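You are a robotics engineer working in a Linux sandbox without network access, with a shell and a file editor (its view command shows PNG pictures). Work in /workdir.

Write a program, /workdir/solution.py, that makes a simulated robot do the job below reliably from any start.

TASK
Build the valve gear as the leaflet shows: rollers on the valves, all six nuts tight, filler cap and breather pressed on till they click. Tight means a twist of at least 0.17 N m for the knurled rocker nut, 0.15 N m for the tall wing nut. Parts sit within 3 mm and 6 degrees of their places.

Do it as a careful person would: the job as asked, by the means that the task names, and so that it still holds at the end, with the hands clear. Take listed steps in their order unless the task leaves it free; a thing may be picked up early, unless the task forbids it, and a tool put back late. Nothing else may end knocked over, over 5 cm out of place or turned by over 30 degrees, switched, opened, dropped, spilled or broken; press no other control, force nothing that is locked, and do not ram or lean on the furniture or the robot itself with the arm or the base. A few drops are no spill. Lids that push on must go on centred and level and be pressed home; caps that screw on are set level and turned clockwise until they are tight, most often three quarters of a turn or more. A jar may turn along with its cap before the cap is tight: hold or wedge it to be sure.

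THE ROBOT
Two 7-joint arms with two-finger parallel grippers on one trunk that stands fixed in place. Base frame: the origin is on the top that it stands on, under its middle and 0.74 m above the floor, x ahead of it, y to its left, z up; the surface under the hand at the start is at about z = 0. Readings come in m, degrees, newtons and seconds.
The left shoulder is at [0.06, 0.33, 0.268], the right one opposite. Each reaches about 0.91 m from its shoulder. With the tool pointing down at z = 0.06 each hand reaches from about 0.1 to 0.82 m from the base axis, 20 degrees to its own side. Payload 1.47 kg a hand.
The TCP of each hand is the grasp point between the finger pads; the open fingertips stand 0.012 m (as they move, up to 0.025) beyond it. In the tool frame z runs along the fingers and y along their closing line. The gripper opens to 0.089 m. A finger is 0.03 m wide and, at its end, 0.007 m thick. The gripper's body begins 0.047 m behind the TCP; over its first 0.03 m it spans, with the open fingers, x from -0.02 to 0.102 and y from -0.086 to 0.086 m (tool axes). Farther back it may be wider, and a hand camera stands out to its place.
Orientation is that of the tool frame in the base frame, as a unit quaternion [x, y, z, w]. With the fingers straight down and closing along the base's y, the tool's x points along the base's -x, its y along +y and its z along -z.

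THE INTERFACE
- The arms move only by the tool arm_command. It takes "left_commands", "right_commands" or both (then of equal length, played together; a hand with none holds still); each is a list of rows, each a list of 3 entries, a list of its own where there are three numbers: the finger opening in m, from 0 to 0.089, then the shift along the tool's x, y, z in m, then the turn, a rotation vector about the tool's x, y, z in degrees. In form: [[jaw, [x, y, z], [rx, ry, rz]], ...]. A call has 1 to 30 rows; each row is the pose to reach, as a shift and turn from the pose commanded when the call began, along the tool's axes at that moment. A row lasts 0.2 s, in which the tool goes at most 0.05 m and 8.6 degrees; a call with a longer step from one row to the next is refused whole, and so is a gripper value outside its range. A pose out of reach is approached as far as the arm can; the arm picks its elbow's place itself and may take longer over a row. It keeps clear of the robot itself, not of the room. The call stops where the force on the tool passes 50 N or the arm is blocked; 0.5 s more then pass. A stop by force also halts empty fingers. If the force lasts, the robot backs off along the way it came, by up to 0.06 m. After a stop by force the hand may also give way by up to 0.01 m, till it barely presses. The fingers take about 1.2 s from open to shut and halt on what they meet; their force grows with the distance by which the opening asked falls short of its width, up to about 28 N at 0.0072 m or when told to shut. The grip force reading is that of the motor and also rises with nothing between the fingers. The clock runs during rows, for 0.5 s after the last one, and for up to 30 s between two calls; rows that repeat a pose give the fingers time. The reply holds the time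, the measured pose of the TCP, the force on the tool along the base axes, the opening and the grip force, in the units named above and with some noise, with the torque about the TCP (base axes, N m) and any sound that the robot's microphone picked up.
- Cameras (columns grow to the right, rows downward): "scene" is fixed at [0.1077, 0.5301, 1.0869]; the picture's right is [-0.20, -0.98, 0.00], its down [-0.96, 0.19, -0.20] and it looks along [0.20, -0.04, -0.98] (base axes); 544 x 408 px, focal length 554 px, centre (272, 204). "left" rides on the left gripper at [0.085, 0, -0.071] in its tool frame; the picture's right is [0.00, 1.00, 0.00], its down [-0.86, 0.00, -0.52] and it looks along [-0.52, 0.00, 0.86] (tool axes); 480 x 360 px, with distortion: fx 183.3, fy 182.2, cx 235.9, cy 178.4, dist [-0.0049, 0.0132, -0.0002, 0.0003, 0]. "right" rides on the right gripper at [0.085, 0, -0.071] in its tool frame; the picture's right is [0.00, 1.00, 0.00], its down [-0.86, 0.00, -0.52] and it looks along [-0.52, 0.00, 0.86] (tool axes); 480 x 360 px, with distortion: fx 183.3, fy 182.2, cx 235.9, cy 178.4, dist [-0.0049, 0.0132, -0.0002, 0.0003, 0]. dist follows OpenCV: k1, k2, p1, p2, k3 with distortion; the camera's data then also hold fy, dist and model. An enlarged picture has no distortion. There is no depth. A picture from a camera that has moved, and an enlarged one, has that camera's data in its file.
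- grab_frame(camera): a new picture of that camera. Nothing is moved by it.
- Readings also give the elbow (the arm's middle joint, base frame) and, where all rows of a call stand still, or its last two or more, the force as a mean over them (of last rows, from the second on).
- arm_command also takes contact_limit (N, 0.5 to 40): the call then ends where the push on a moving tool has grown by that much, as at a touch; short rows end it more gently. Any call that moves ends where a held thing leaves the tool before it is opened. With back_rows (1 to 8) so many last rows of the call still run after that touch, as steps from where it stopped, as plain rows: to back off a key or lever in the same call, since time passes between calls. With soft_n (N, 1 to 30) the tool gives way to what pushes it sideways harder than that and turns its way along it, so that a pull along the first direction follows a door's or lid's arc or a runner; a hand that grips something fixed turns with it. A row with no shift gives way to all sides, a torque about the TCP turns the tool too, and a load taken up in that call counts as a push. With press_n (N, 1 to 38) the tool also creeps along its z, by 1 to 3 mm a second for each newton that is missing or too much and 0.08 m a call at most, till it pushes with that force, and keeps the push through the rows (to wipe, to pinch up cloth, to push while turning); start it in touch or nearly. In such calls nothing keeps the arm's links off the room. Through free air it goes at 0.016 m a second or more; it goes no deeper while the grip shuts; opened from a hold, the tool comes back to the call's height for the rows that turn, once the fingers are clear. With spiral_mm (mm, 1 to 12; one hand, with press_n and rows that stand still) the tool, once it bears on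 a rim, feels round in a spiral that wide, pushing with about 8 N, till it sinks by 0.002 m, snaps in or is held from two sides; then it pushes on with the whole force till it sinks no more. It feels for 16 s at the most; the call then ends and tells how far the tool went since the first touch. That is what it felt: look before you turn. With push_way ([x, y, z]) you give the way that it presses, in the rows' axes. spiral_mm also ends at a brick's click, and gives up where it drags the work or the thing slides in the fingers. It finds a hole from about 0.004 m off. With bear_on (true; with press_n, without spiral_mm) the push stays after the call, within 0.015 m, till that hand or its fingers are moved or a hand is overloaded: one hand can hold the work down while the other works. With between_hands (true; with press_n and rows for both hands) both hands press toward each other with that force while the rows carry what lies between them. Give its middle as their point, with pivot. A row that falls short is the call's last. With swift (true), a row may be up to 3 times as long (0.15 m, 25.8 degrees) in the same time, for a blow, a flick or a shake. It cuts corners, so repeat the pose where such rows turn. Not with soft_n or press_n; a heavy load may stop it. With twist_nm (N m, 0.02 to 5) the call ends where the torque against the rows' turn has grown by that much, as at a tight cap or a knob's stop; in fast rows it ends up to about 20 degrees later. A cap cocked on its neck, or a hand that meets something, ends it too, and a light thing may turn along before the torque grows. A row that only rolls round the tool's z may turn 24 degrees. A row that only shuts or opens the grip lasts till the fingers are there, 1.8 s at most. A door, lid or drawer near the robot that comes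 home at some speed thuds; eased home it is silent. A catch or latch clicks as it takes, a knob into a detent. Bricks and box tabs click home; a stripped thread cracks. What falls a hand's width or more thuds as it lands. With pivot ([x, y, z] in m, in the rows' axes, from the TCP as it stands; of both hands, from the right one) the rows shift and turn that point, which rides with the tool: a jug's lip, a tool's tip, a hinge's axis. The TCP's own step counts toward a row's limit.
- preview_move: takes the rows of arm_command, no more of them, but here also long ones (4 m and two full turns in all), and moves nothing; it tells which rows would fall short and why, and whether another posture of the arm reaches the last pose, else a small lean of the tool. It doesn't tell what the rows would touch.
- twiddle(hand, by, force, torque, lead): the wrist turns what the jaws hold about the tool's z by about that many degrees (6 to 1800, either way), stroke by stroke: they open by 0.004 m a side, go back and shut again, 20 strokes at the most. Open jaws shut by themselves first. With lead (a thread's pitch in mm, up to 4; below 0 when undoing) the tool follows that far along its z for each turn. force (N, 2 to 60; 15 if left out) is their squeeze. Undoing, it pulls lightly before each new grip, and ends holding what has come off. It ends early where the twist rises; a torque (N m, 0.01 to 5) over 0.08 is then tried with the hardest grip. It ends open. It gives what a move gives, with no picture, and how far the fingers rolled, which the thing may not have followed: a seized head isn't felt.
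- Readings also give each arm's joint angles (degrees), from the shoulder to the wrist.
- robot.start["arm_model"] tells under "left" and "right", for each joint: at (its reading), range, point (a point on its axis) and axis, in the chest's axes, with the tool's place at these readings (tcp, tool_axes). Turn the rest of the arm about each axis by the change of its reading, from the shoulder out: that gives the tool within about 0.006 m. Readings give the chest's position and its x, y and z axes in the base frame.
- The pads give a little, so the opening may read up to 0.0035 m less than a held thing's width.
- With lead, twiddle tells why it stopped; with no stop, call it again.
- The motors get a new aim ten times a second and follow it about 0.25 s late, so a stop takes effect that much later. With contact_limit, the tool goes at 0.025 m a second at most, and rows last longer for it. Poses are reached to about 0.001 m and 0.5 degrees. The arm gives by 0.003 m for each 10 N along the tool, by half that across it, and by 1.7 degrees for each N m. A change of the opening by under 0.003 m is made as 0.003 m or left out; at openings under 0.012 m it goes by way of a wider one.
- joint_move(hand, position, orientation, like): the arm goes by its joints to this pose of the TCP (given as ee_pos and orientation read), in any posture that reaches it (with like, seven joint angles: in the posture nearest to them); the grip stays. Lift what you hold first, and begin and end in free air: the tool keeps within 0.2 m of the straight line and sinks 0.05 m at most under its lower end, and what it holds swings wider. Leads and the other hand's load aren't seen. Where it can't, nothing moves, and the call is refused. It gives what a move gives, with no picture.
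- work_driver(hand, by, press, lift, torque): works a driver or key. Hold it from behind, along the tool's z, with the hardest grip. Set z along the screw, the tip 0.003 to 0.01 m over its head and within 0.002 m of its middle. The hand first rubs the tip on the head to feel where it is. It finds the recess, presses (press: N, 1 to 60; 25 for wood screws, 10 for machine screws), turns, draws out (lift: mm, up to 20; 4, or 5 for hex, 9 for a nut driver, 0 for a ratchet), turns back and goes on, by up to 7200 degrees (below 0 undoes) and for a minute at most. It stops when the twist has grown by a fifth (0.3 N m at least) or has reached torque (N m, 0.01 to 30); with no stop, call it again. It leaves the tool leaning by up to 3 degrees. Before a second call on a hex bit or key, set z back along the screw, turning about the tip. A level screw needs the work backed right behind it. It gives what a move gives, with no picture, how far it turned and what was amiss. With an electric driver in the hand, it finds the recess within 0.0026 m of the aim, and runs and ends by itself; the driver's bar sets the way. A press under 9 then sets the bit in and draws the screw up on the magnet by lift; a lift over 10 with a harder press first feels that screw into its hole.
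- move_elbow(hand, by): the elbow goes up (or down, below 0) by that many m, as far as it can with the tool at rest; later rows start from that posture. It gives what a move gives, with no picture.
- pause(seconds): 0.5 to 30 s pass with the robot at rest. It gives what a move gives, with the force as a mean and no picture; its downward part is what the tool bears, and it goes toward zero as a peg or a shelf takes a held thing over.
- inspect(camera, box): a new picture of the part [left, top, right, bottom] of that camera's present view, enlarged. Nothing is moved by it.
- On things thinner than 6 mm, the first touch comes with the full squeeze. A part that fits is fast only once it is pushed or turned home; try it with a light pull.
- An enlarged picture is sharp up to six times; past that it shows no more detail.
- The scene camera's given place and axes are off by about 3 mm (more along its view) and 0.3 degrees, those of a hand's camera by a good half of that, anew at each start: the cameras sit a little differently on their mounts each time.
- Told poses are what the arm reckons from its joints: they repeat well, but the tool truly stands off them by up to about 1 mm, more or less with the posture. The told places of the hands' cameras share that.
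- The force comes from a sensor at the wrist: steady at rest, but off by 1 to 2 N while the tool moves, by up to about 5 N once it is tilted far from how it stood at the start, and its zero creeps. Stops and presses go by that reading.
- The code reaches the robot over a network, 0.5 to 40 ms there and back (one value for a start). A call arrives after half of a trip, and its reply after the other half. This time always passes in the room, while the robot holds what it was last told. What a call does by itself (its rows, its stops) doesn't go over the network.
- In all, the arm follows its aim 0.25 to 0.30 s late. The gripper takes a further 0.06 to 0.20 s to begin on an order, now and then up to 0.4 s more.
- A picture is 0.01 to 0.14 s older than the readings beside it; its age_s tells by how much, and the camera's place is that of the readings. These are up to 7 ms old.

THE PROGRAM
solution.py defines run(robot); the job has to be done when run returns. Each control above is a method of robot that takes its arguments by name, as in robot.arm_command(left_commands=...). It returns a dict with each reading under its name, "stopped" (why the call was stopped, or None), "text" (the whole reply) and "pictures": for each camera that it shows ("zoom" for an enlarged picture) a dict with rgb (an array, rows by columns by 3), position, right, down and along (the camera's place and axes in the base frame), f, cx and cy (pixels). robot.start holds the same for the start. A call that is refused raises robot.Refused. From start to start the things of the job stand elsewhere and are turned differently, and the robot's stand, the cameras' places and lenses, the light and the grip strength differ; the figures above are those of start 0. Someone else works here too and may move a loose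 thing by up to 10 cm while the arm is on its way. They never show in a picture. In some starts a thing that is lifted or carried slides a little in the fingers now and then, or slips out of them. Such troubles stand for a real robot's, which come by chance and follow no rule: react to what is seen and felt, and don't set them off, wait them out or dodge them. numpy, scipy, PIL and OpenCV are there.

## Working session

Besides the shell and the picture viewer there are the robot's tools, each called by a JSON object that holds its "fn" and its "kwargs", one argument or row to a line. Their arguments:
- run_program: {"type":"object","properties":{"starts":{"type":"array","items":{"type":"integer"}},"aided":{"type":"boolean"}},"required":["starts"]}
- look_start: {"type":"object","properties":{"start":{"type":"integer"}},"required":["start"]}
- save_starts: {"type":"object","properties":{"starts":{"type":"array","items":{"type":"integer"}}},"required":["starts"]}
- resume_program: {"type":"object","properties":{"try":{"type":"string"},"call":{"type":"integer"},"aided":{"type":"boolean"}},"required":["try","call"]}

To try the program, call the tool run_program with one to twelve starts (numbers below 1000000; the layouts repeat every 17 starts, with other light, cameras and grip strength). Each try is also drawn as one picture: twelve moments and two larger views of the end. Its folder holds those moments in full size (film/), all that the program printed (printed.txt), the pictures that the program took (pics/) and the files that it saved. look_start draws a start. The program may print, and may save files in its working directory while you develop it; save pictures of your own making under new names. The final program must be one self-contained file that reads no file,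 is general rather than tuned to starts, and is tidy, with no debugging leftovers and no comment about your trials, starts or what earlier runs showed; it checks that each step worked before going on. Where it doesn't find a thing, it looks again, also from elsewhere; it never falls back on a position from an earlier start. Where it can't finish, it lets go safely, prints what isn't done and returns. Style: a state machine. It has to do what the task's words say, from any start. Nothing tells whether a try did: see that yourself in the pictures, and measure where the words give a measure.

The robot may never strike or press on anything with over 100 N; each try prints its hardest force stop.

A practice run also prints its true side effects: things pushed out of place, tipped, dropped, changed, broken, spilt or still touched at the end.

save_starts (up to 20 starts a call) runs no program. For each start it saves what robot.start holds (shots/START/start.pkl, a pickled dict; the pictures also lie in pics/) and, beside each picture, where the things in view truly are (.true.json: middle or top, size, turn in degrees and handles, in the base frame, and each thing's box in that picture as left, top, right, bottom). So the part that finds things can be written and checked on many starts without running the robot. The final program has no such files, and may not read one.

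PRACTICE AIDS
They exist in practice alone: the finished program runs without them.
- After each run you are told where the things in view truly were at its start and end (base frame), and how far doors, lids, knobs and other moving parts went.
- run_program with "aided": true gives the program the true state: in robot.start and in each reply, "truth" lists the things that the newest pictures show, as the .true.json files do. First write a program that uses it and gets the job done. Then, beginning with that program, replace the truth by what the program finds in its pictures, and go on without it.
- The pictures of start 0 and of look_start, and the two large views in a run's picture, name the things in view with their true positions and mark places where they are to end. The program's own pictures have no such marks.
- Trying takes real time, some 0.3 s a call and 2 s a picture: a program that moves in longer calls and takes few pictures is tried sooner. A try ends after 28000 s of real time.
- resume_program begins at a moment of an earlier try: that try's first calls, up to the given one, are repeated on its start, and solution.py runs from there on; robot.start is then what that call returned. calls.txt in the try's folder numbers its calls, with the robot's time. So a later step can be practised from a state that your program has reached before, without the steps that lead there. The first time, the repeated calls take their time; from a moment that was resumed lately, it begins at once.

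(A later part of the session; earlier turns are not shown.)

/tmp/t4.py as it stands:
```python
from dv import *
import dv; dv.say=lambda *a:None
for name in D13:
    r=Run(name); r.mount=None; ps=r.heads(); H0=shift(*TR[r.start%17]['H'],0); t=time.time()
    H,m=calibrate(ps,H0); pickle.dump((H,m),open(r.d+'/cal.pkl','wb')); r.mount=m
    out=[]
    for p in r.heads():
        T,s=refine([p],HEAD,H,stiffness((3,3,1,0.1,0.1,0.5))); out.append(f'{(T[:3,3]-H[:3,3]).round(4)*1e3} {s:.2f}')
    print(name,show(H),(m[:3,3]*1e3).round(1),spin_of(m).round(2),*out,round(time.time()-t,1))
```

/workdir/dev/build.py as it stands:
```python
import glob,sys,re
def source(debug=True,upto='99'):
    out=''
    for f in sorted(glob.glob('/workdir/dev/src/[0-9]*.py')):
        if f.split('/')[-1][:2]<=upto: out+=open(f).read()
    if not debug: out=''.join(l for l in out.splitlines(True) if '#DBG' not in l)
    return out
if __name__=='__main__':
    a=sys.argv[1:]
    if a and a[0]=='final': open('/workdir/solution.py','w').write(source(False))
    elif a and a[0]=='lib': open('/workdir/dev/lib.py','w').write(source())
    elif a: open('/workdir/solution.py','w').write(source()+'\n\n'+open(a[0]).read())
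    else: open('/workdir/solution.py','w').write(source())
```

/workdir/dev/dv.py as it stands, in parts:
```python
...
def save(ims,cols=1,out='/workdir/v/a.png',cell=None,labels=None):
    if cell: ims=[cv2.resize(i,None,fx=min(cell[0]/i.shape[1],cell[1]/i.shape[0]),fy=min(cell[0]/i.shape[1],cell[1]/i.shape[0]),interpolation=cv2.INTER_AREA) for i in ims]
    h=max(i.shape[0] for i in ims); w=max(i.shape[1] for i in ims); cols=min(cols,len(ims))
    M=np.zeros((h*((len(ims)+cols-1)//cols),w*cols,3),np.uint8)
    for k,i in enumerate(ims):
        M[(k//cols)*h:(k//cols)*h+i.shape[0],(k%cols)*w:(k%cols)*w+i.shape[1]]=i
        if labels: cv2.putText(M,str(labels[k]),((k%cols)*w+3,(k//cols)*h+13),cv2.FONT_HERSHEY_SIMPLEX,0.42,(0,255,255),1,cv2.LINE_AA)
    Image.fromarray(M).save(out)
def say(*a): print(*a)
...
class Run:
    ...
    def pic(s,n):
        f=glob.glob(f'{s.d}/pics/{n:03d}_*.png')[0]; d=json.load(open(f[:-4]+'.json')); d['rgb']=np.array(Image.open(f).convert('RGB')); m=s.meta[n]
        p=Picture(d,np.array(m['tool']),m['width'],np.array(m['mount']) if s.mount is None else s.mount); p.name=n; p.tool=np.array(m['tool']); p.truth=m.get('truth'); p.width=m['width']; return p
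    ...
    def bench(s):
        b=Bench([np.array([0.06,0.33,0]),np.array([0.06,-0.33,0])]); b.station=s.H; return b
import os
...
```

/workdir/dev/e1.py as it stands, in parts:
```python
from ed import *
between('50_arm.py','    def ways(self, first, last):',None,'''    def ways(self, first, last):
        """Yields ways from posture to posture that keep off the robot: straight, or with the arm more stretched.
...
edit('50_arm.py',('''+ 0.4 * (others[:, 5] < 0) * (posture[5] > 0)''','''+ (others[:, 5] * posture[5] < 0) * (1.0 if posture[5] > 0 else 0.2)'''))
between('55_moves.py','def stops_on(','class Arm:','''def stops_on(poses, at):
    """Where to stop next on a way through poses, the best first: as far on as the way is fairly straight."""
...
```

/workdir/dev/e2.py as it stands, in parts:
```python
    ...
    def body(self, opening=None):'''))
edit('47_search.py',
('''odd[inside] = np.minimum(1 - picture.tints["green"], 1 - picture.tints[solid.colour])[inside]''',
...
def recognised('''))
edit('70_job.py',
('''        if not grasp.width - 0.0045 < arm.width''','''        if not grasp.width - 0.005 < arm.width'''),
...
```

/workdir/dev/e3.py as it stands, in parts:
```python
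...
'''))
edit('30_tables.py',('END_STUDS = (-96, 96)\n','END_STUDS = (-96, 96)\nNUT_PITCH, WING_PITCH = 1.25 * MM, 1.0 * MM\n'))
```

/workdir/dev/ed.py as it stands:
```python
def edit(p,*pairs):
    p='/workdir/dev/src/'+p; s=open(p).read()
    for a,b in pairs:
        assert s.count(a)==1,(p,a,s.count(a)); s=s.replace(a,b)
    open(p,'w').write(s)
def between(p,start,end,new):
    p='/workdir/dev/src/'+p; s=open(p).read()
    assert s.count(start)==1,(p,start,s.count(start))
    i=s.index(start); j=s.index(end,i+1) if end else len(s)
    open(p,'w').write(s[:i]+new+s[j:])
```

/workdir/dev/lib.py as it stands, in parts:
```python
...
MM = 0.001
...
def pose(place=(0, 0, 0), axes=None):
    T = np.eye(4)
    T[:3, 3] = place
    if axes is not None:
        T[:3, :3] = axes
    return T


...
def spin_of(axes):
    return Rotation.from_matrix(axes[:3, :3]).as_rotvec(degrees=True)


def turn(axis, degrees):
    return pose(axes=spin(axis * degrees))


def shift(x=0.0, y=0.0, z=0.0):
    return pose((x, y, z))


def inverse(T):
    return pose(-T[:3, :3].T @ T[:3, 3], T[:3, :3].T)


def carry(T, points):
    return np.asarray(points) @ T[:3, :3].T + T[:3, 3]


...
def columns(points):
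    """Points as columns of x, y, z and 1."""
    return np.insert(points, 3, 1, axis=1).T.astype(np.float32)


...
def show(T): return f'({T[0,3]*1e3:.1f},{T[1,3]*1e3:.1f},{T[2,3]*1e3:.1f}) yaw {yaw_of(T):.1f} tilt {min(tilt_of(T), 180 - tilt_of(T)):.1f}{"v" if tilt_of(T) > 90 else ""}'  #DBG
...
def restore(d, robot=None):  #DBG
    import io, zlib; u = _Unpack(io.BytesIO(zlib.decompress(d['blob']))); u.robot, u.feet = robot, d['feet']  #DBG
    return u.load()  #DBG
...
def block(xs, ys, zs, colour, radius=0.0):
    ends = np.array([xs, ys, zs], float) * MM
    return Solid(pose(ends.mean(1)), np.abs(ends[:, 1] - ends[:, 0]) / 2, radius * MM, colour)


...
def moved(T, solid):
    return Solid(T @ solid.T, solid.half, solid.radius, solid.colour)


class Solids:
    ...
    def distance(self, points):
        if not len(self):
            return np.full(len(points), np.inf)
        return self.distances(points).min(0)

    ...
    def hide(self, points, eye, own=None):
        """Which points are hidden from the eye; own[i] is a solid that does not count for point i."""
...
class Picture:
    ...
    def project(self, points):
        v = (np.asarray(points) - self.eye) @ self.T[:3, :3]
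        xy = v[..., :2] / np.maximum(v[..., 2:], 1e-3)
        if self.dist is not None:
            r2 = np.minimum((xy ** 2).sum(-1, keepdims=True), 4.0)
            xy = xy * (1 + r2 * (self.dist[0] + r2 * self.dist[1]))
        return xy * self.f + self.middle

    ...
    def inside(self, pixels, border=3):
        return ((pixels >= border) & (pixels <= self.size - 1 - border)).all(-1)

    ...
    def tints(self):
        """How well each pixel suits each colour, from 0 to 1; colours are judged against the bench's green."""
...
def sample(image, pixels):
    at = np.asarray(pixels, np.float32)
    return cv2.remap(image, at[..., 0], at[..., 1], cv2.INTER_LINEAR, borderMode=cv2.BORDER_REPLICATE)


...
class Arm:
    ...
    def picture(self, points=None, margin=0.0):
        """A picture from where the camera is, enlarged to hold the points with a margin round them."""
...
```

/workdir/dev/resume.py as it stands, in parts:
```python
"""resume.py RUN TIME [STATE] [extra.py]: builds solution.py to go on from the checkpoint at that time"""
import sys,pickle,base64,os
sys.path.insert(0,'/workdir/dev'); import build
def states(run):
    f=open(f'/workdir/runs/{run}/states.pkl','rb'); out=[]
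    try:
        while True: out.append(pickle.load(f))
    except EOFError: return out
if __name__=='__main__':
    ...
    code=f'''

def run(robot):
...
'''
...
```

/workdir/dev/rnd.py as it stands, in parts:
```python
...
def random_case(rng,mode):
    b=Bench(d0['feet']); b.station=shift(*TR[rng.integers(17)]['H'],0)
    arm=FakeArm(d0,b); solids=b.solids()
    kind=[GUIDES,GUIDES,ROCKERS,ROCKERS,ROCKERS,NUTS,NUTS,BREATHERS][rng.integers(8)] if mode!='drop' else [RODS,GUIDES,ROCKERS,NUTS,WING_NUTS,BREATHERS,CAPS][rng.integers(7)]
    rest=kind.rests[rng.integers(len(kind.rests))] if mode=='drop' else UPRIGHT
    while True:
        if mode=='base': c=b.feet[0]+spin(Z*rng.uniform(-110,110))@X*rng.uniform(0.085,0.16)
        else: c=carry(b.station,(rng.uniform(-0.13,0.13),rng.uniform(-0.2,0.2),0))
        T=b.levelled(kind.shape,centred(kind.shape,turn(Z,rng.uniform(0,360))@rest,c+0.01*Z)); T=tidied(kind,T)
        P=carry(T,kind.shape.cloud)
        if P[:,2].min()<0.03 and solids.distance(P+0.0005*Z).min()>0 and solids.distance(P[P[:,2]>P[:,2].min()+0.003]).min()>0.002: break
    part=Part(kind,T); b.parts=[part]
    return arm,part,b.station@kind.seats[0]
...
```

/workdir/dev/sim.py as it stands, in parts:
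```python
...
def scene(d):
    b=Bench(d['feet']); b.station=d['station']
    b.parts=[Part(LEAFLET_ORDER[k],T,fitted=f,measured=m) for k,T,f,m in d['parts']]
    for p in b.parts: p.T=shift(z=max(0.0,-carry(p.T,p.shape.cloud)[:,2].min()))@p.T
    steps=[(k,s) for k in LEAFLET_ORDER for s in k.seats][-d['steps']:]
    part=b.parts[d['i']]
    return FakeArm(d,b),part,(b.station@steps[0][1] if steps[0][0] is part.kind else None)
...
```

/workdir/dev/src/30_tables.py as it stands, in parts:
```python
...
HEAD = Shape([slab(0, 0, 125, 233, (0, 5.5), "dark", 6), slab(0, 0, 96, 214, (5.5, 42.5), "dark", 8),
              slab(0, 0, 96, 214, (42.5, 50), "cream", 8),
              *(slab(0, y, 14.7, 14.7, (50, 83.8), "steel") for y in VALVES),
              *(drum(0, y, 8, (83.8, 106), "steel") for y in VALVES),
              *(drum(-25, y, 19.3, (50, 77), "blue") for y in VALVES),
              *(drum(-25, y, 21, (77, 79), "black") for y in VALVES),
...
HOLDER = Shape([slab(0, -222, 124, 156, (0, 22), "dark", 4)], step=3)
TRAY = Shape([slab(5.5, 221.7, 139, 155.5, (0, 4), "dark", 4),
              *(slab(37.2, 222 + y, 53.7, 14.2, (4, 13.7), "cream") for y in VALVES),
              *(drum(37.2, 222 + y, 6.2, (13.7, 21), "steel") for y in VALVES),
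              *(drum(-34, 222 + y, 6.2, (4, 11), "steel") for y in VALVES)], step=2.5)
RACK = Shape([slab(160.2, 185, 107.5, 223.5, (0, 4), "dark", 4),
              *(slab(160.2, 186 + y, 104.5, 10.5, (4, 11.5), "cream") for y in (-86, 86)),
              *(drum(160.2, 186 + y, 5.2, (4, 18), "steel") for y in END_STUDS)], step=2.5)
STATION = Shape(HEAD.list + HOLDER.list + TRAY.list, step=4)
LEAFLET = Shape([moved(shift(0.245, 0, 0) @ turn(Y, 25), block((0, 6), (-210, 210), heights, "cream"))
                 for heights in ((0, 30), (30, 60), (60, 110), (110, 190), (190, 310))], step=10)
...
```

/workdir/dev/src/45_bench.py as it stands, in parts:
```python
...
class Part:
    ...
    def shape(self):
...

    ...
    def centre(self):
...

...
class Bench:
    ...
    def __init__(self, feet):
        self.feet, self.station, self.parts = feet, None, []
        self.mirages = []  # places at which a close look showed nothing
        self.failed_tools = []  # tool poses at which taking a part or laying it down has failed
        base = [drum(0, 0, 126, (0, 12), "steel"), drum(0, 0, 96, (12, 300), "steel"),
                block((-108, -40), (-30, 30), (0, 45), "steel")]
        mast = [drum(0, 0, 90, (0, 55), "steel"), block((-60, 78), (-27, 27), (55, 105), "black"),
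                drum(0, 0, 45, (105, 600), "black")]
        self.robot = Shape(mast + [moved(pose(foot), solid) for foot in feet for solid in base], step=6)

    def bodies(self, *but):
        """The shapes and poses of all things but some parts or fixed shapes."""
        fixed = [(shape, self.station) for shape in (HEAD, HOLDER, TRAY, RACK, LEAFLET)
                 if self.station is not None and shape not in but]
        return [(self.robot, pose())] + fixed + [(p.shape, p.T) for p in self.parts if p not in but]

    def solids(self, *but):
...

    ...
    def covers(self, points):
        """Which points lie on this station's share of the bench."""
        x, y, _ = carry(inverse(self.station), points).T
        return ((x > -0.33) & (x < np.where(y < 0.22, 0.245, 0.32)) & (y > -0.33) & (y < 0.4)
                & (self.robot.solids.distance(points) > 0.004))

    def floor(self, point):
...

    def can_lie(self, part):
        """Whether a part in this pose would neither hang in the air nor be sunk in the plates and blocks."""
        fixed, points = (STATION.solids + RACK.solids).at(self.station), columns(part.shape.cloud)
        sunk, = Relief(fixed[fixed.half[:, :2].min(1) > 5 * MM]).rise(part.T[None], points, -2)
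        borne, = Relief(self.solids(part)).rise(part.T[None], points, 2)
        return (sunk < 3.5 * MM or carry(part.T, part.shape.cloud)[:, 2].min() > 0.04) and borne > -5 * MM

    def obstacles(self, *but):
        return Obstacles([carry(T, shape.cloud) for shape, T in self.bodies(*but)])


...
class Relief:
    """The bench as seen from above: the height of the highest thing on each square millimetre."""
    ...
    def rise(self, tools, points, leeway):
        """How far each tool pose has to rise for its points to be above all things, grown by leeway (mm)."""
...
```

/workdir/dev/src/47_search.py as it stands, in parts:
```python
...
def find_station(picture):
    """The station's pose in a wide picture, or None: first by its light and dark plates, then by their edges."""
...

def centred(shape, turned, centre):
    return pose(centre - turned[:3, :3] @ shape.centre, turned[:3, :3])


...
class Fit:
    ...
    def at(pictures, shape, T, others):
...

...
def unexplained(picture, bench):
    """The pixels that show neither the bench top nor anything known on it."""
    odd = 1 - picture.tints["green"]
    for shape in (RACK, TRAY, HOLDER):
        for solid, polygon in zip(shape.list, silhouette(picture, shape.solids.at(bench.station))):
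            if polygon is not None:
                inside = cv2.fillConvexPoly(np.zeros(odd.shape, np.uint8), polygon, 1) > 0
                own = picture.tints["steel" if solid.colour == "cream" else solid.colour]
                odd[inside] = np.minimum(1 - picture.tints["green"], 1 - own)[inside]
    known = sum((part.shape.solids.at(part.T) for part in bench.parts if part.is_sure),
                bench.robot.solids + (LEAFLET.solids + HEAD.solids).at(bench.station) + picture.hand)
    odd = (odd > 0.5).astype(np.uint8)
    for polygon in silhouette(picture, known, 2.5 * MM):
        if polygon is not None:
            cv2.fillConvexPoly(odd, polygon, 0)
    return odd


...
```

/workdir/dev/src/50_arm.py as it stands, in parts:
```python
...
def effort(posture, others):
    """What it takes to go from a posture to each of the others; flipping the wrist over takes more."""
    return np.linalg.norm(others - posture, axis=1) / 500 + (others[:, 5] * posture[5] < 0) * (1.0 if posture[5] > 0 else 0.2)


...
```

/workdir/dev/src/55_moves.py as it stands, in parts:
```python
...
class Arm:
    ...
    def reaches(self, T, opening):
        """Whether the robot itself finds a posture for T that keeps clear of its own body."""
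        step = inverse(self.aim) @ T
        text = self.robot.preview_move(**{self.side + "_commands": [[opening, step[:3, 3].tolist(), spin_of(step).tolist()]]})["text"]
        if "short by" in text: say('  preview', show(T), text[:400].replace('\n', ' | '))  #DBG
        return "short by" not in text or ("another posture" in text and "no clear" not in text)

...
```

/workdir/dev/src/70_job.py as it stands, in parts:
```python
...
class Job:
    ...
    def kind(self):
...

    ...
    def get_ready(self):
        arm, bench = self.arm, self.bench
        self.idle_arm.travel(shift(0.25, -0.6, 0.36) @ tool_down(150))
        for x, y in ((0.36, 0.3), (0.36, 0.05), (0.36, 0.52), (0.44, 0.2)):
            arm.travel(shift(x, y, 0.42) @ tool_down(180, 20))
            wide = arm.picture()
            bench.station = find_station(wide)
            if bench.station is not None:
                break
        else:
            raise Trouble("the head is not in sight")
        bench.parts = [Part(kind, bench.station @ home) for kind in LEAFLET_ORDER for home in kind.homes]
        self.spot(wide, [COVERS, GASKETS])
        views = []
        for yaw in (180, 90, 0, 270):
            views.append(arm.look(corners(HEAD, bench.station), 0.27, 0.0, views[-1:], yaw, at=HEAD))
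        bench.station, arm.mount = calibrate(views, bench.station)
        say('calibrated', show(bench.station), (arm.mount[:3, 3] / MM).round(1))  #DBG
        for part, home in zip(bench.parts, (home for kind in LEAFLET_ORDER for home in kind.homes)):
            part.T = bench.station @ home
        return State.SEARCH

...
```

View /workdir/v/a.png

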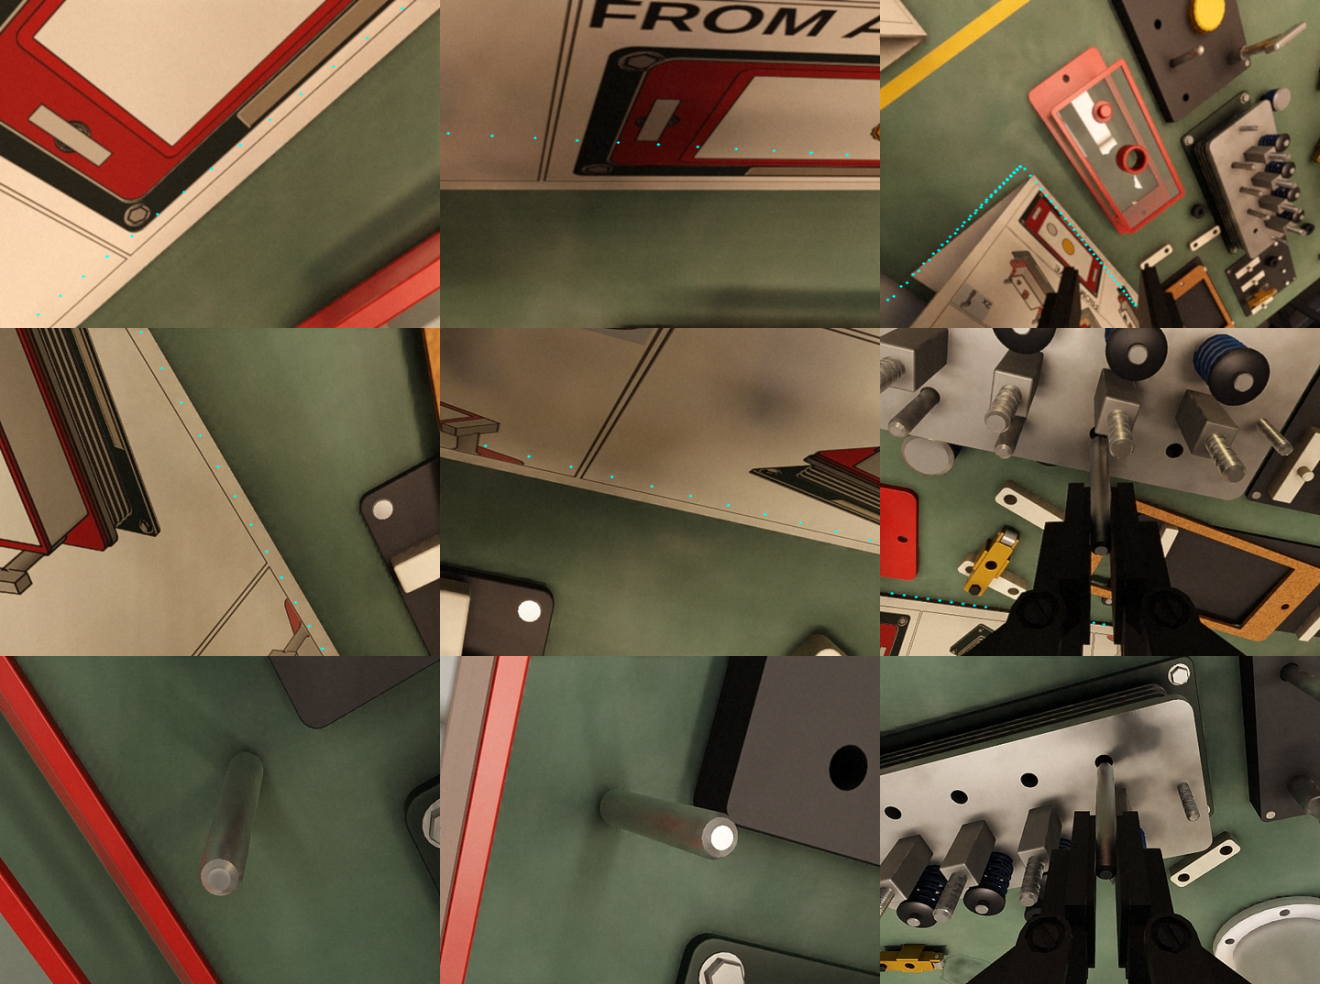

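```bash
cd /workdir; cat > /tmp/v.py <<'E'
from dv import *
from resume import states
def find_leaflet(picture, station):
    foot = np.outer(np.arange(-0.17, 0.17, 0.005), Y)
    def score(T):
        before, behind = (picture.project(carry(T, foot + x * X)) for x in (-0.004, 0.004))
        return (sample(picture.tints["green"], np.array([before, behind])) * picture.inside(before)).T @ (1, -1)
    poses=[station @ shift(x * MM) @ turn(Z, a) for x in range(215, 270) for a in np.arange(-10, 10, 0.5)]
    s=[score(T).mean() for T in poses]
    return poses[np.argmax(s)], max(s)
ims=[];out=[]
for run in sorted(os.listdir('runs')):
    if run[:3] not in('022','024'): continue
    r=Run(run); job=[restore(d)[0] for d in states(run)[1:2]][0]; r.mount=job.arm.mount; H=job.bench.station
    ns=sorted(r.meta); n=[n for n in ns if r.pic(n).dist is not None][-1] if 0 else max(n for n in ns[:5] if r.pic(n).dist is not None)
    p=r.pic(n); t=time.time(); T,s=find_leaflet(p,H); t=time.time()-t
    out.append((r.start%17,run,show(inverse(H)@T),round(s,2),round(t,2)))
    if run[:3]=='024':
        im=p.rgb.copy()
        for u in p.project(carry(T,np.outer(np.arange(-0.21,0.211,0.03),Y))): cv2.circle(im,tuple(np.round(u).astype(int).tolist()),1,(0,255,255),-1)
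        ims.append(im)
for o in sorted(out): print(*o)
save(ims[:9],3)
E
./py /tmp/v.py | cut -c1-150
```

```text
0 022_start34 (249.0,-0.0,-0.0) yaw -0.5 tilt 0.0 0.65 0.18
1 022_start35 (245.0,0.0,-0.0) yaw -0.5 tilt 0.0 0.87 0.17
1 024_start52 (247.0,-0.0,0.0) yaw 0.0 tilt 0.0 0.9 0.17
2 022_start36 (238.0,0.0,0.0) yaw -2.0 tilt 0.0 0.92 0.17
2 024_start53 (236.0,0.0,-0.0) yaw -2.0 tilt 0.0 0.96 0.17
3 022_start37 (243.0,0.0,0.0) yaw 1.0 tilt 0.0 0.81 0.17
4 022_start38 (244.0,-0.0,-0.0) yaw 1.0 tilt 0.0 0.92 0.17
4 024_start55 (243.0,-0.0,0.0) yaw 1.5 tilt 0.0 0.89 0.17
5 022_start39 (235.0,0.0,-0.0) yaw 2.5 tilt 0.0 0.77 0.17
5 024_start56 (234.0,0.0,-0.0) yaw 2.5 tilt 0.0 0.82 0.17
6 022_start40 (248.0,0.0,0.0) yaw -0.5 tilt 0.0 0.86 0.17
6 024_start57 (248.0,0.0,0.0) yaw -1.0 tilt 0.0 0.89 0.17
7 022_start41 (244.0,0.0,0.0) yaw -1.5 tilt 0.0 0.82 0.17
8 022_start42 (242.0,0.0,-0.0) yaw -0.0 tilt 0.0 1.0 0.17
8 024_start59 (243.0,0.0,0.0) yaw 0.5 tilt 0.0 0.99 0.17
9 022_start43 (233.0,0.0,0.0) yaw 1.5 tilt 0.0 0.92 0.17
10 022_start44 (239.0,0.0,-0.0) yaw -0.5 tilt 0.0 0.82 0.17
11 022_start45 (245.0,0.0,0.0) yaw 1.0 tilt 0.0 0.96 0.17
11 024_start62 (244.0,0.0,0.0) yaw 1.0 tilt 0.0 0.98 0.17
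12 024_start63 (234.0,0.0,0.0) yaw -0.0 tilt 0.0 0.78 0.17
13 024_start64 (236.0,0.0,0.0) yaw -0.0 tilt 0.0 0.85 0.17
14 024_start65 (236.0,-0.0,0.0) yaw -2.0 tilt 0.0 0.53 0.17
15 024_start66 (244.0,-0.0,0.0) yaw -1.0 tilt 0.0 0.81 0.17
16 024_start67 (234.0,-0.0,0.0) yaw -1.0 tilt 0.0 0.91 0.17
```

View /workdir/v/a.png

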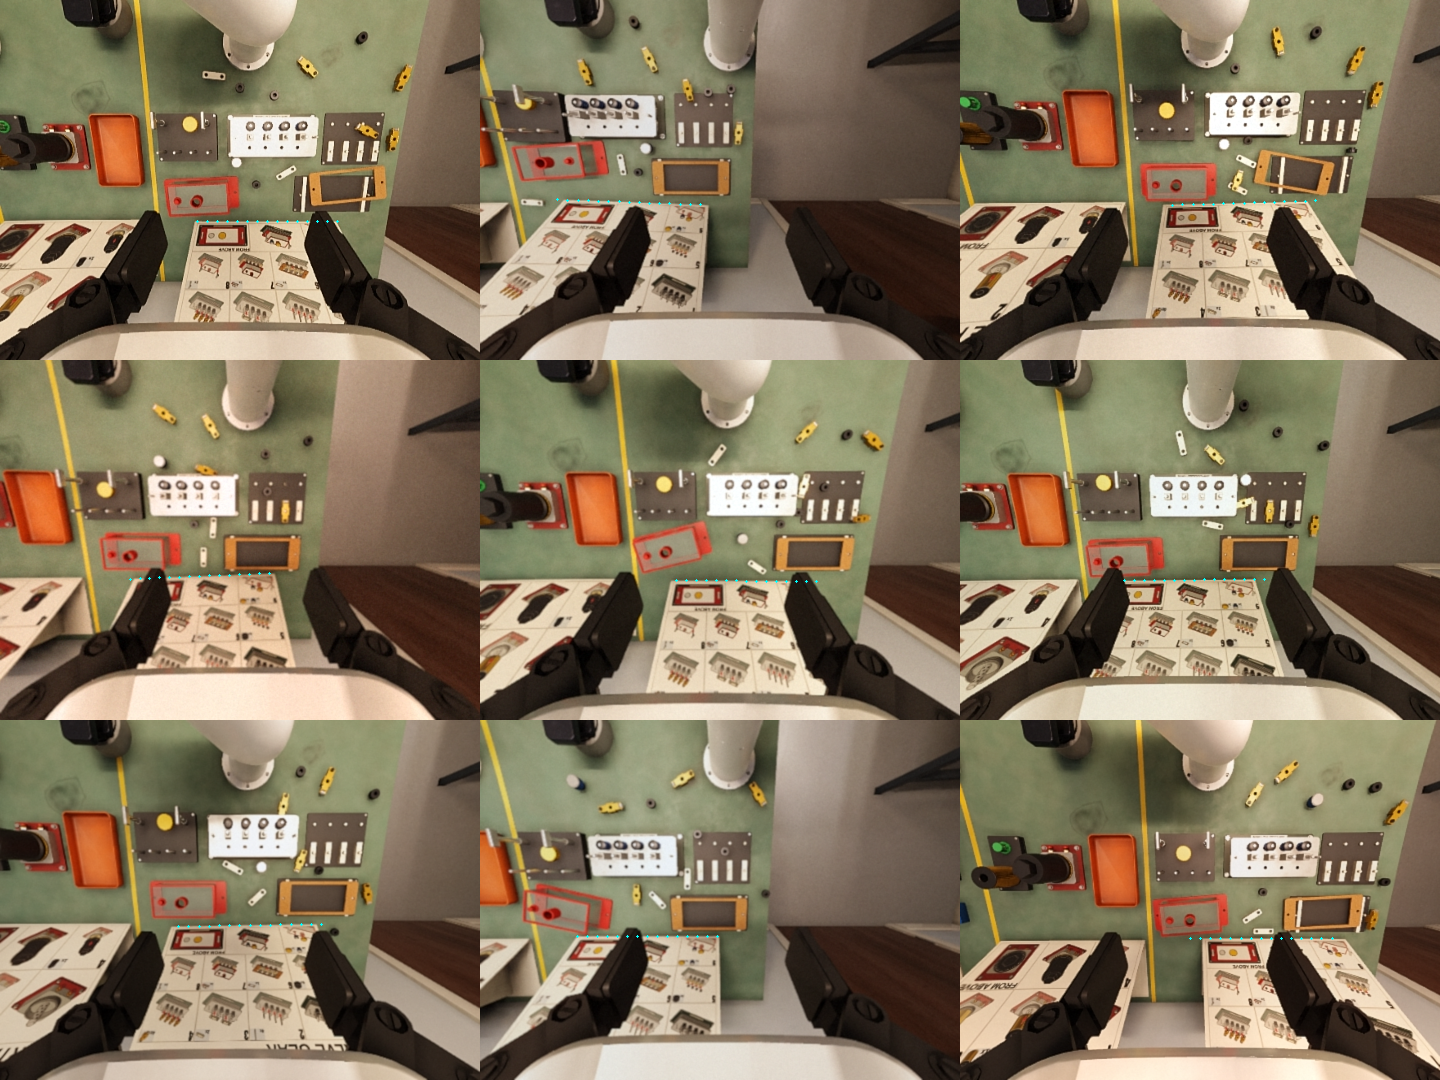

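```bash
cd /workdir; cat > /tmp/v.py <<'E'
from dv import *
from resume import states
def find_leaflet(picture, station):
    def greens(T, x, ys):
        points = carry(T, np.outer(ys, Y) + x * X)
        pixels = picture.project(points)
        return (sample(picture.tints["green"], pixels[None])[0] - 0.5) * picture.inside(pixels)
    ys = np.arange(-0.17, 0.17, 0.005)
    T = max((station @ shift(x * MM) @ turn(Z, a) for x in range(220, 265) for a in np.arange(-6, 6, 0.5)),
            key=lambda T: (greens(T, -0.004, ys) - greens(T, 0.004, ys)).sum())
    ys = np.arange(-0.28, 0.28, 0.002)
    g = greens(T, 0.012, ys) * ~picture.hand.hide(carry(T, np.outer(ys, Y) + 0.012 * X), picture.eye)
    return T, ys, g
for run in sorted(os.listdir('runs')):
    if run[:3] not in('022','024'): continue
    r=Run(run); job=[restore(d)[0] for d in states(run)[1:2]][0]; r.mount=job.arm.mount; H=job.bench.station
    ns=sorted(r.meta); n=max(n for n in ns[:5] if r.pic(n).dist is not None)
    p=r.pic(n); T,ys,g=find_leaflet(p,H)
    s=''.join(' ' if v==0 else '.' if v>0 else '#' for v in g[::2])
    print('%2d'%(r.start%17),s)
E
./py /tmp/v.py | sort -n | cut -c1-150
```

```text
 0 .........####################################################################                    #####################......................
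 1 ...............######################################################################################                    ###................
 1 ...............#######################################################################################                   ###................
 2 #######.............####################################################       ##################################################...........
 2 #######.............#####################################################....####################################################...........
 3 ...............##############################################################                   ############################................
 4 ..........##############################################################################################################....................
 4 ..........#############################################################################################################.....................
 5 ...................#####                   #####################################################################################............
 5 ...................########                  ###################################################################################............
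 6 .............######################################################################################                    ###..................
 6 .............#########################################################################################                    ..................
 7 ....................################################################################################                  ###########...........
 8                   ###################################################################################################..........             
 8                   ###################################################################################################............           
 9 ...................#####################################################.......##################################################...........
10 ..................###########################################################                ##################################.............
11    .........############################################################################################################....................
11 ...........#############################################################################################################....................
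12 ...............###################################                 ##########################################################...............
13 ..........................#####################################################                ########################################.....
14 ......######################################################...###############                   ##################.........................
15 .....................########################################################                   ##################################..........
16 .............################              ###############################################################################..................
```

```bash
cd /workdir; cat > /tmp/e.py <<'E'
from ed import *
edit('30_tables.py',("moved(shift(0.245, 0, 0) @ turn(Y, 25), block((0, 6), (-210, 210), heights","moved(turn(Y, 25), block((0, 6), (-219, 219), heights"))
edit('45_bench.py',
("""        self.feet, self.station, self.parts = feet, None, []
""","""        self.feet, self.station, self.parts = feet, None, []
        self.leaflet = None  # its pose in the station's frame
"""),
("""        fixed = [(shape, self.station) for shape in (HEAD, HOLDER, TRAY, RACK, LEAFLET)
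                 if self.station is not None and shape not in but]
        return [(self.robot, pose())] + fixed + [(p.shape, p.T) for p in self.parts if p not in but]
""","""        fixed = [(self.robot, pose())]
        if self.station is not None:
            fixed += [(shape, self.station) for shape in (HEAD, HOLDER, TRAY, RACK) if shape not in but]
            fixed += [(LEAFLET, self.station @ self.leaflet)]
        return fixed + [(part.shape, part.T) for part in self.parts if part not in but]
"""),
("""        return ((x > -0.33) & (x < np.where(y < 0.22, 0.245, 0.32)) & (y > -0.33) & (y < 0.4)
                & (self.robot.solids.distance(points) > 0.004))
""","""        behind, along, _ = carry(inverse(self.station @ self.leaflet), points).T
        return ((np.abs(x) < 0.33) & (y > -0.33) & (y < 0.4) & ((behind < -0.002) | (np.abs(along) > 0.222))
                & (self.robot.solids.distance(points) > 0.004))
"""))
between('45_bench.py','    def can_lie(','    def obstacles(','''    def can_lie(self, part):
        """Whether a part in this pose would be on the bench, and neither hang in the air nor be sunk in the station."""
        depth = -(STATION.solids + RACK.solids).at(self.station).distance(carry(part.T, part.shape.cloud)).min()
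        fall = -Relief(self.solids(part)).rise(part.T[None], columns(part.shape.cloud), 2)[0]
        return depth < 6 * MM and fall < 5 * MM and self.covers(part.centre[None])[0]

''')
edit('47_search.py',
("bench.robot.solids + (LEAFLET.solids + HEAD.solids).at(bench.station) + picture.hand)","bench.robot.solids + (LEAFLET.solids.at(bench.leaflet) + HEAD.solids).at(bench.station) + picture.hand)"),
("""def centred(shape""","""def find_leaflet(picture, station):
    \"\"\"The pose, in the station's frame, of the middle of the leaflet's foot: where the bench's green ends.\"\"\"
    def greens(T, x, ys):
        points = carry(station @ T, np.outer(ys, Y) + x * X)
        pixels = picture.project(points)
        is_seen = picture.inside(pixels) & ~picture.hand.hide(points, picture.eye)
        return (sample(picture.tints["green"], pixels[None])[0] - 0.5) * is_seen

    ys = np.arange(-0.17, 0.17, 0.005)
    T = max((shift(x * MM) @ turn(Z, yaw) for x in range(224, 260) for yaw in np.arange(-5, 5, 0.5)),
            key=lambda T: (greens(T, -0.004, ys) - greens(T, 0.004, ys)).sum())
    ys = np.arange(-0.28, 0.28, 0.002)
    green = greens(T, 0.012, ys)
    return T @ shift(y=max(ys[110:171], key=lambda y: green @ np.sign(np.abs(ys - y) - 0.218) - abs(y)))


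def centred(shape"""))
edit('70_job.py',
("""            bench.station = find_station(wide)
            if bench.station is not None:
                break
""","""            station = find_station(wide)
            if station is not None:
                bench.station, bench.leaflet = station, find_leaflet(wide, station)
                say('leaflet', show(bench.leaflet))  #DBG
                break
"""))
edit('50_arm.py',("""    return np.linalg.norm(others - posture, axis=1) / 500 + (others[:, 5] * posture[5] < 0) * (1.0 if posture[5] > 0 else 0.2)
""","""    is_flip = others[:, 5] * posture[5] < 0
    return np.linalg.norm(others - posture, axis=1) / 500 + is_flip * (1.0 if posture[5] > 0 else 0.2)
"""))
edit('55_moves.py',("""        text = self.robot.preview_move(**{self.side + "_commands": [[opening, step[:3, 3].tolist(), spin_of(step).tolist()]]})["text"]
""","""        row = [opening, step[:3, 3].tolist(), spin_of(step).tolist()]
        text = self.robot.preview_move(**{self.side + "_commands": [row]})["text"]
"""))
E
cd dev; PYTHONPATH=. python3 /tmp/e.py; cd ..; sed -i 's/b.station=s.H; return b/b.station=s.H; b.leaflet=shift(0.24); return b/' dev/dv.py; sed -i "s/b.station=d\['station'\]/b.station=d['station']; b.leaflet=shift(0.24)/" dev/sim.py;  sed -i "s/b.station=shift(\*TR\[rng.integers(17)\]\['H'\],0)/&; b.leaflet=shift(0.24)/" dev/rnd.py; cat > /tmp/v.py <<'E'
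from dv import *
from resume import states
ims=[]
for run in sorted(os.listdir('runs')):
    if run[:3] not in('022','024'): continue
    r=Run(run); job=[restore(d)[0] for d in states(run)[1:2]][0]; r.mount=job.arm.mount; H=job.bench.station
    ns=sorted(r.meta); n=max(n for n in ns[:5] if r.pic(n).dist is not None)
    p=r.pic(n); t=time.time(); T=find_leaflet(p,H); print(r.start%17,show(T),round(time.time()-t,1),end=' | ')
    if run[:3]=='024':
        for d in states(run):
            if d['state']!='PLAN': continue
            j=restore(d)[0]; j.bench.leaflet=T; q=j.part
            if q.kind.is_small and not q.stands and j.bench.can_lie(q)==bool(q.kind.homes): print('\n  ',j.bench.can_lie(q),run,d['t'],q.kind.name,show(inverse(H)@q.T),round(q.clarity*.35,2),end='')
        print()
E
./py /tmp/v.py | cut -c1-700
```

```text
0 (248.8,-28.0,0.0) yaw -0.5 tilt 0.0 0.2 | 1 (245.0,-4.0,0.0) yaw -0.5 tilt 0.0 0.2 | 2 (238.5,14.0,0.0) yaw -2.0 tilt 0.0 0.2 | 3 (243.1,-6.0,0.0) yaw 1.0 tilt 0.0 0.2 | 4 (244.4,-22.0,0.0) yaw 1.0 tilt 0.0 0.2 | 5 (234.5,12.0,0.0) yaw 2.5 tilt 0.0 0.2 | 6 (247.9,-12.0,0.0) yaw -0.5 tilt 0.0 0.2 | 7 (244.5,18.0,0.0) yaw -1.5 tilt 0.0 0.2 | 8 (242.0,-32.0,0.0) yaw 0.0 tilt 0.0 0.2 | 9 (232.6,14.0,0.0) yaw 1.5 tilt 0.0 0.2 | 10 (239.1,8.0,0.0) yaw -0.5 tilt 0.0 0.2 | 11 (245.3,-18.0,0.0) yaw 1.0 tilt 0.0 0.2 | 1 (247.0,-4.0,0.0) yaw 0.0 tilt 0.0 0.2 | 
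   True 024_start52 454.6 pushrod (213.7,59.6,3.8) yaw -114.2 tilt 89.7 0.7
   True 024_start52 547.4 pushrod (180.1,100.5,11.3) yaw -133.8 tilt 89.9 0.41
   True 024_start52 587.8 pushrod (107.7,99.1,14.8) yaw -17.5 tilt 89.8 0.55
   True 024_start52 618.5 pushrod (108.5,98.5,13.1) yaw -26.1 tilt 89.9 0.63
   True 024_start52 644.1 pushrod (107.4,99.0,15.1) yaw -15.7 tilt 89.8 0.36
   True 024_start52 666.8 pushrod (108.1,98.1,9.8) yaw -0.2 tilt 86.0 0.57
   True 024_start52 688.2 pushrod (106.9,98.0,13.3) yaw -28.0 tilt 89.9 0.46
   True 024_start52 721.3 pushrod (175.3,-1.4,3.9) yaw 175.3 tilt 89.7 0.71
   True 024_start52 759.5 pushrod (149.7,37.5,4.0) yaw -50.4 tilt 89.9 0.68
2 (236.6,16.0,0.0) yaw -2.0 tilt 0.0 0.2 | 
4 (243.6,-24.0,0.0) yaw 1.5 tilt 0.0 0.2 | 
5 (233.5,12.0,0.0) yaw 2.5 tilt 0.0 0.2 | 
   True 024_start56 363.2 pushrod (66.8,278.3,13.0) yaw -178.3 tilt 89.8 0.53
   True 024_start56 465.7 pushrod (74.2,270.5,6.4) yaw -176.0 tilt 89.9 0.4
   True 024_start56 488.0 pushrod (2.5,270.5,15.8) yaw -1.9 tilt 89.8 0.43
6 (247.8,-12.0,0.0) yaw -1.0 tilt 0.0 0.2 | 
8 (243.3,-32.0,0.0) yaw 0.5 tilt 0.0 0.2 | 
11 (244.3,-18.0,0.0) yaw 1.0 tilt 0.0 0.2 | 
12 (234.0,-2.0,0.0) yaw 0.0 tilt 0.0 0.2 | 
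13 (236.0,40.0,0.0) yaw 0.0 tilt 0.0 0.2 | 
14 (234.6,-40.0,0.0) yaw -2.0 tilt 0.0 0.2 | 
15 (244.3,20.0,0.0) yaw -1.0 tilt 0.0 0.2 | 
16 (233.9,-12.0,0.0) yaw -0.5 tilt 0.0 0.2 | 
```

```bash
cd /workdir; cat dev/t4.py; wc -l dev/src/*; grep -n "def clarity" -A25 dev/src/*.py
```

```text
class DropJob(Job):
    def __init__(self, robot):
        super().__init__(robot)
        self.rng = np.random.default_rng(int(abs(np.asarray(robot.start["pictures"]["left"]["rgb"]).astype(int).sum())))
        self.dropped = set()

    def drop(self, where):
        arm = self.arm
        say('DROP', where, self.part.kind.name, show(self.part.T))
        arm.jaw(min(arm.width + 0.012, WIDEST))
        raise Trouble('dropped on purpose')

    def fit(self):
        arm = self.arm
        if len(self.steps) not in self.dropped:
            self.dropped.add(len(self.steps))
            u, f = self.rng.random(), self.rng.uniform(0.1, 1.0)
            if u < P_LIFT:
                self.drop('lift')
            if u < P_LIFT + P_WAY:
                mid = arm.aim.copy()
                mid[:3, 3] += f * (self.seat[:3, 3] - self.part.T[:3, 3])
                mid[2, 3] = arm.aim[2, 3] + 0.15 - carry(self.part.T, self.part.shape.cloud)[:, 2].min()
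                arm.travel(mid)
                self.drop('way')
        return super().fit()

    def finish(self):
        super().finish()
        if len(self.steps) > 1 and self.bench.station is not None:
            say('SKIPPED', self.kind.name)
            self.steps.pop(0)
            self.part, self.setbacks, self.searches, self.skips = None, 0, 0, getattr(self, 'skips', 0) + 1
            return State.CHOOSE if self.skips < 3 else None


P_LIFT, P_WAY, PATIENCE = 0.18, 0.12, 12


def run(robot):
    DropJob(robot).run()
   100 dev/src/10_math.py
    39 dev/src/15_dbg.py
   226 dev/src/20_shapes.py
   185 dev/src/30_tables.py
   253 dev/src/40_vision.py
   165 dev/src/45_bench.py
   243 dev/src/47_search.py
   137 dev/src/50_arm.py
   252 dev/src/55_moves.py
   241 dev/src/60_plan.py
   518 dev/src/70_job.py
  2359 total
dev/src/47_search.py:94:    def clarity(self, kind):
dev/src/47_search.py-95-        """How plainly a part of this kind shows: above 1 it is there."""
dev/src/47_search.py-96-        has_fallen = kind.homes and 45 < tilt_of(self.T) < 135
dev/src/47_search.py-97-        return min(self.edges / (0.55 if has_fallen else kind.plain), self.tint / 0.45)
dev/src/47_search.py-98-
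dev/src/47_search.py-99-    def __repr__(self): return f'<{show(self.T)} m{self.merit:.0f} e{self.edges:.2f} t{self.tint:.2f}>'  #DBG
dev/src/47_search.py-100-
dev/src/47_search.py-101-
dev/src/47_search.py-102-def best_of(fits):
dev/src/47_search.py-103-    return max(fits, key=lambda fit: fit.merit)
dev/src/47_search.py-104-
dev/src/47_search.py-105-
dev/src/47_search.py-106-def rough_fit(picture, kind, pixel, reach, bench, others):
dev/src/47_search.py-107-    """The best pose of a part that lies flat about where a pixel of one picture points."""
dev/src/47_search.py-108-    step, shape, poses = max(2.0, reach / 7), kind.shape, []
dev/src/47_search.py-109-    for rest in kind.rests:
dev/src/47_search.py-110-        lying = [bench.resting(shape, turned, picture, pixel) for turned in headings(kind, rest)]
dev/src/47_search.py-111-        poses += best_shifts([picture], shape, lying, box_of_shifts((reach, reach, 0), step), 0.7 * step, others, 2)
dev/src/47_search.py-112-    belief = stiffness((4, 4, 1 + 0.05 * shape.reach / MM, 3, 3, 8))
dev/src/47_search.py-113-    return best_of(Fit.of([picture], shape, T, belief, others, tolerances=(2, 1.5, 1, 0.8)) for T in poses)
dev/src/47_search.py-114-
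dev/src/47_search.py-115-
dev/src/47_search.py-116-def full_fit(pictures, kind, centre, bench, others):
dev/src/47_search.py-117-    """The best pose of a part near a point, whichever way it lies or leans, from pictures of several sides."""
dev/src/47_search.py-118-    shape, fits = kind.shape, []
dev/src/47_search.py-119-    for rest in kind.rests:
```

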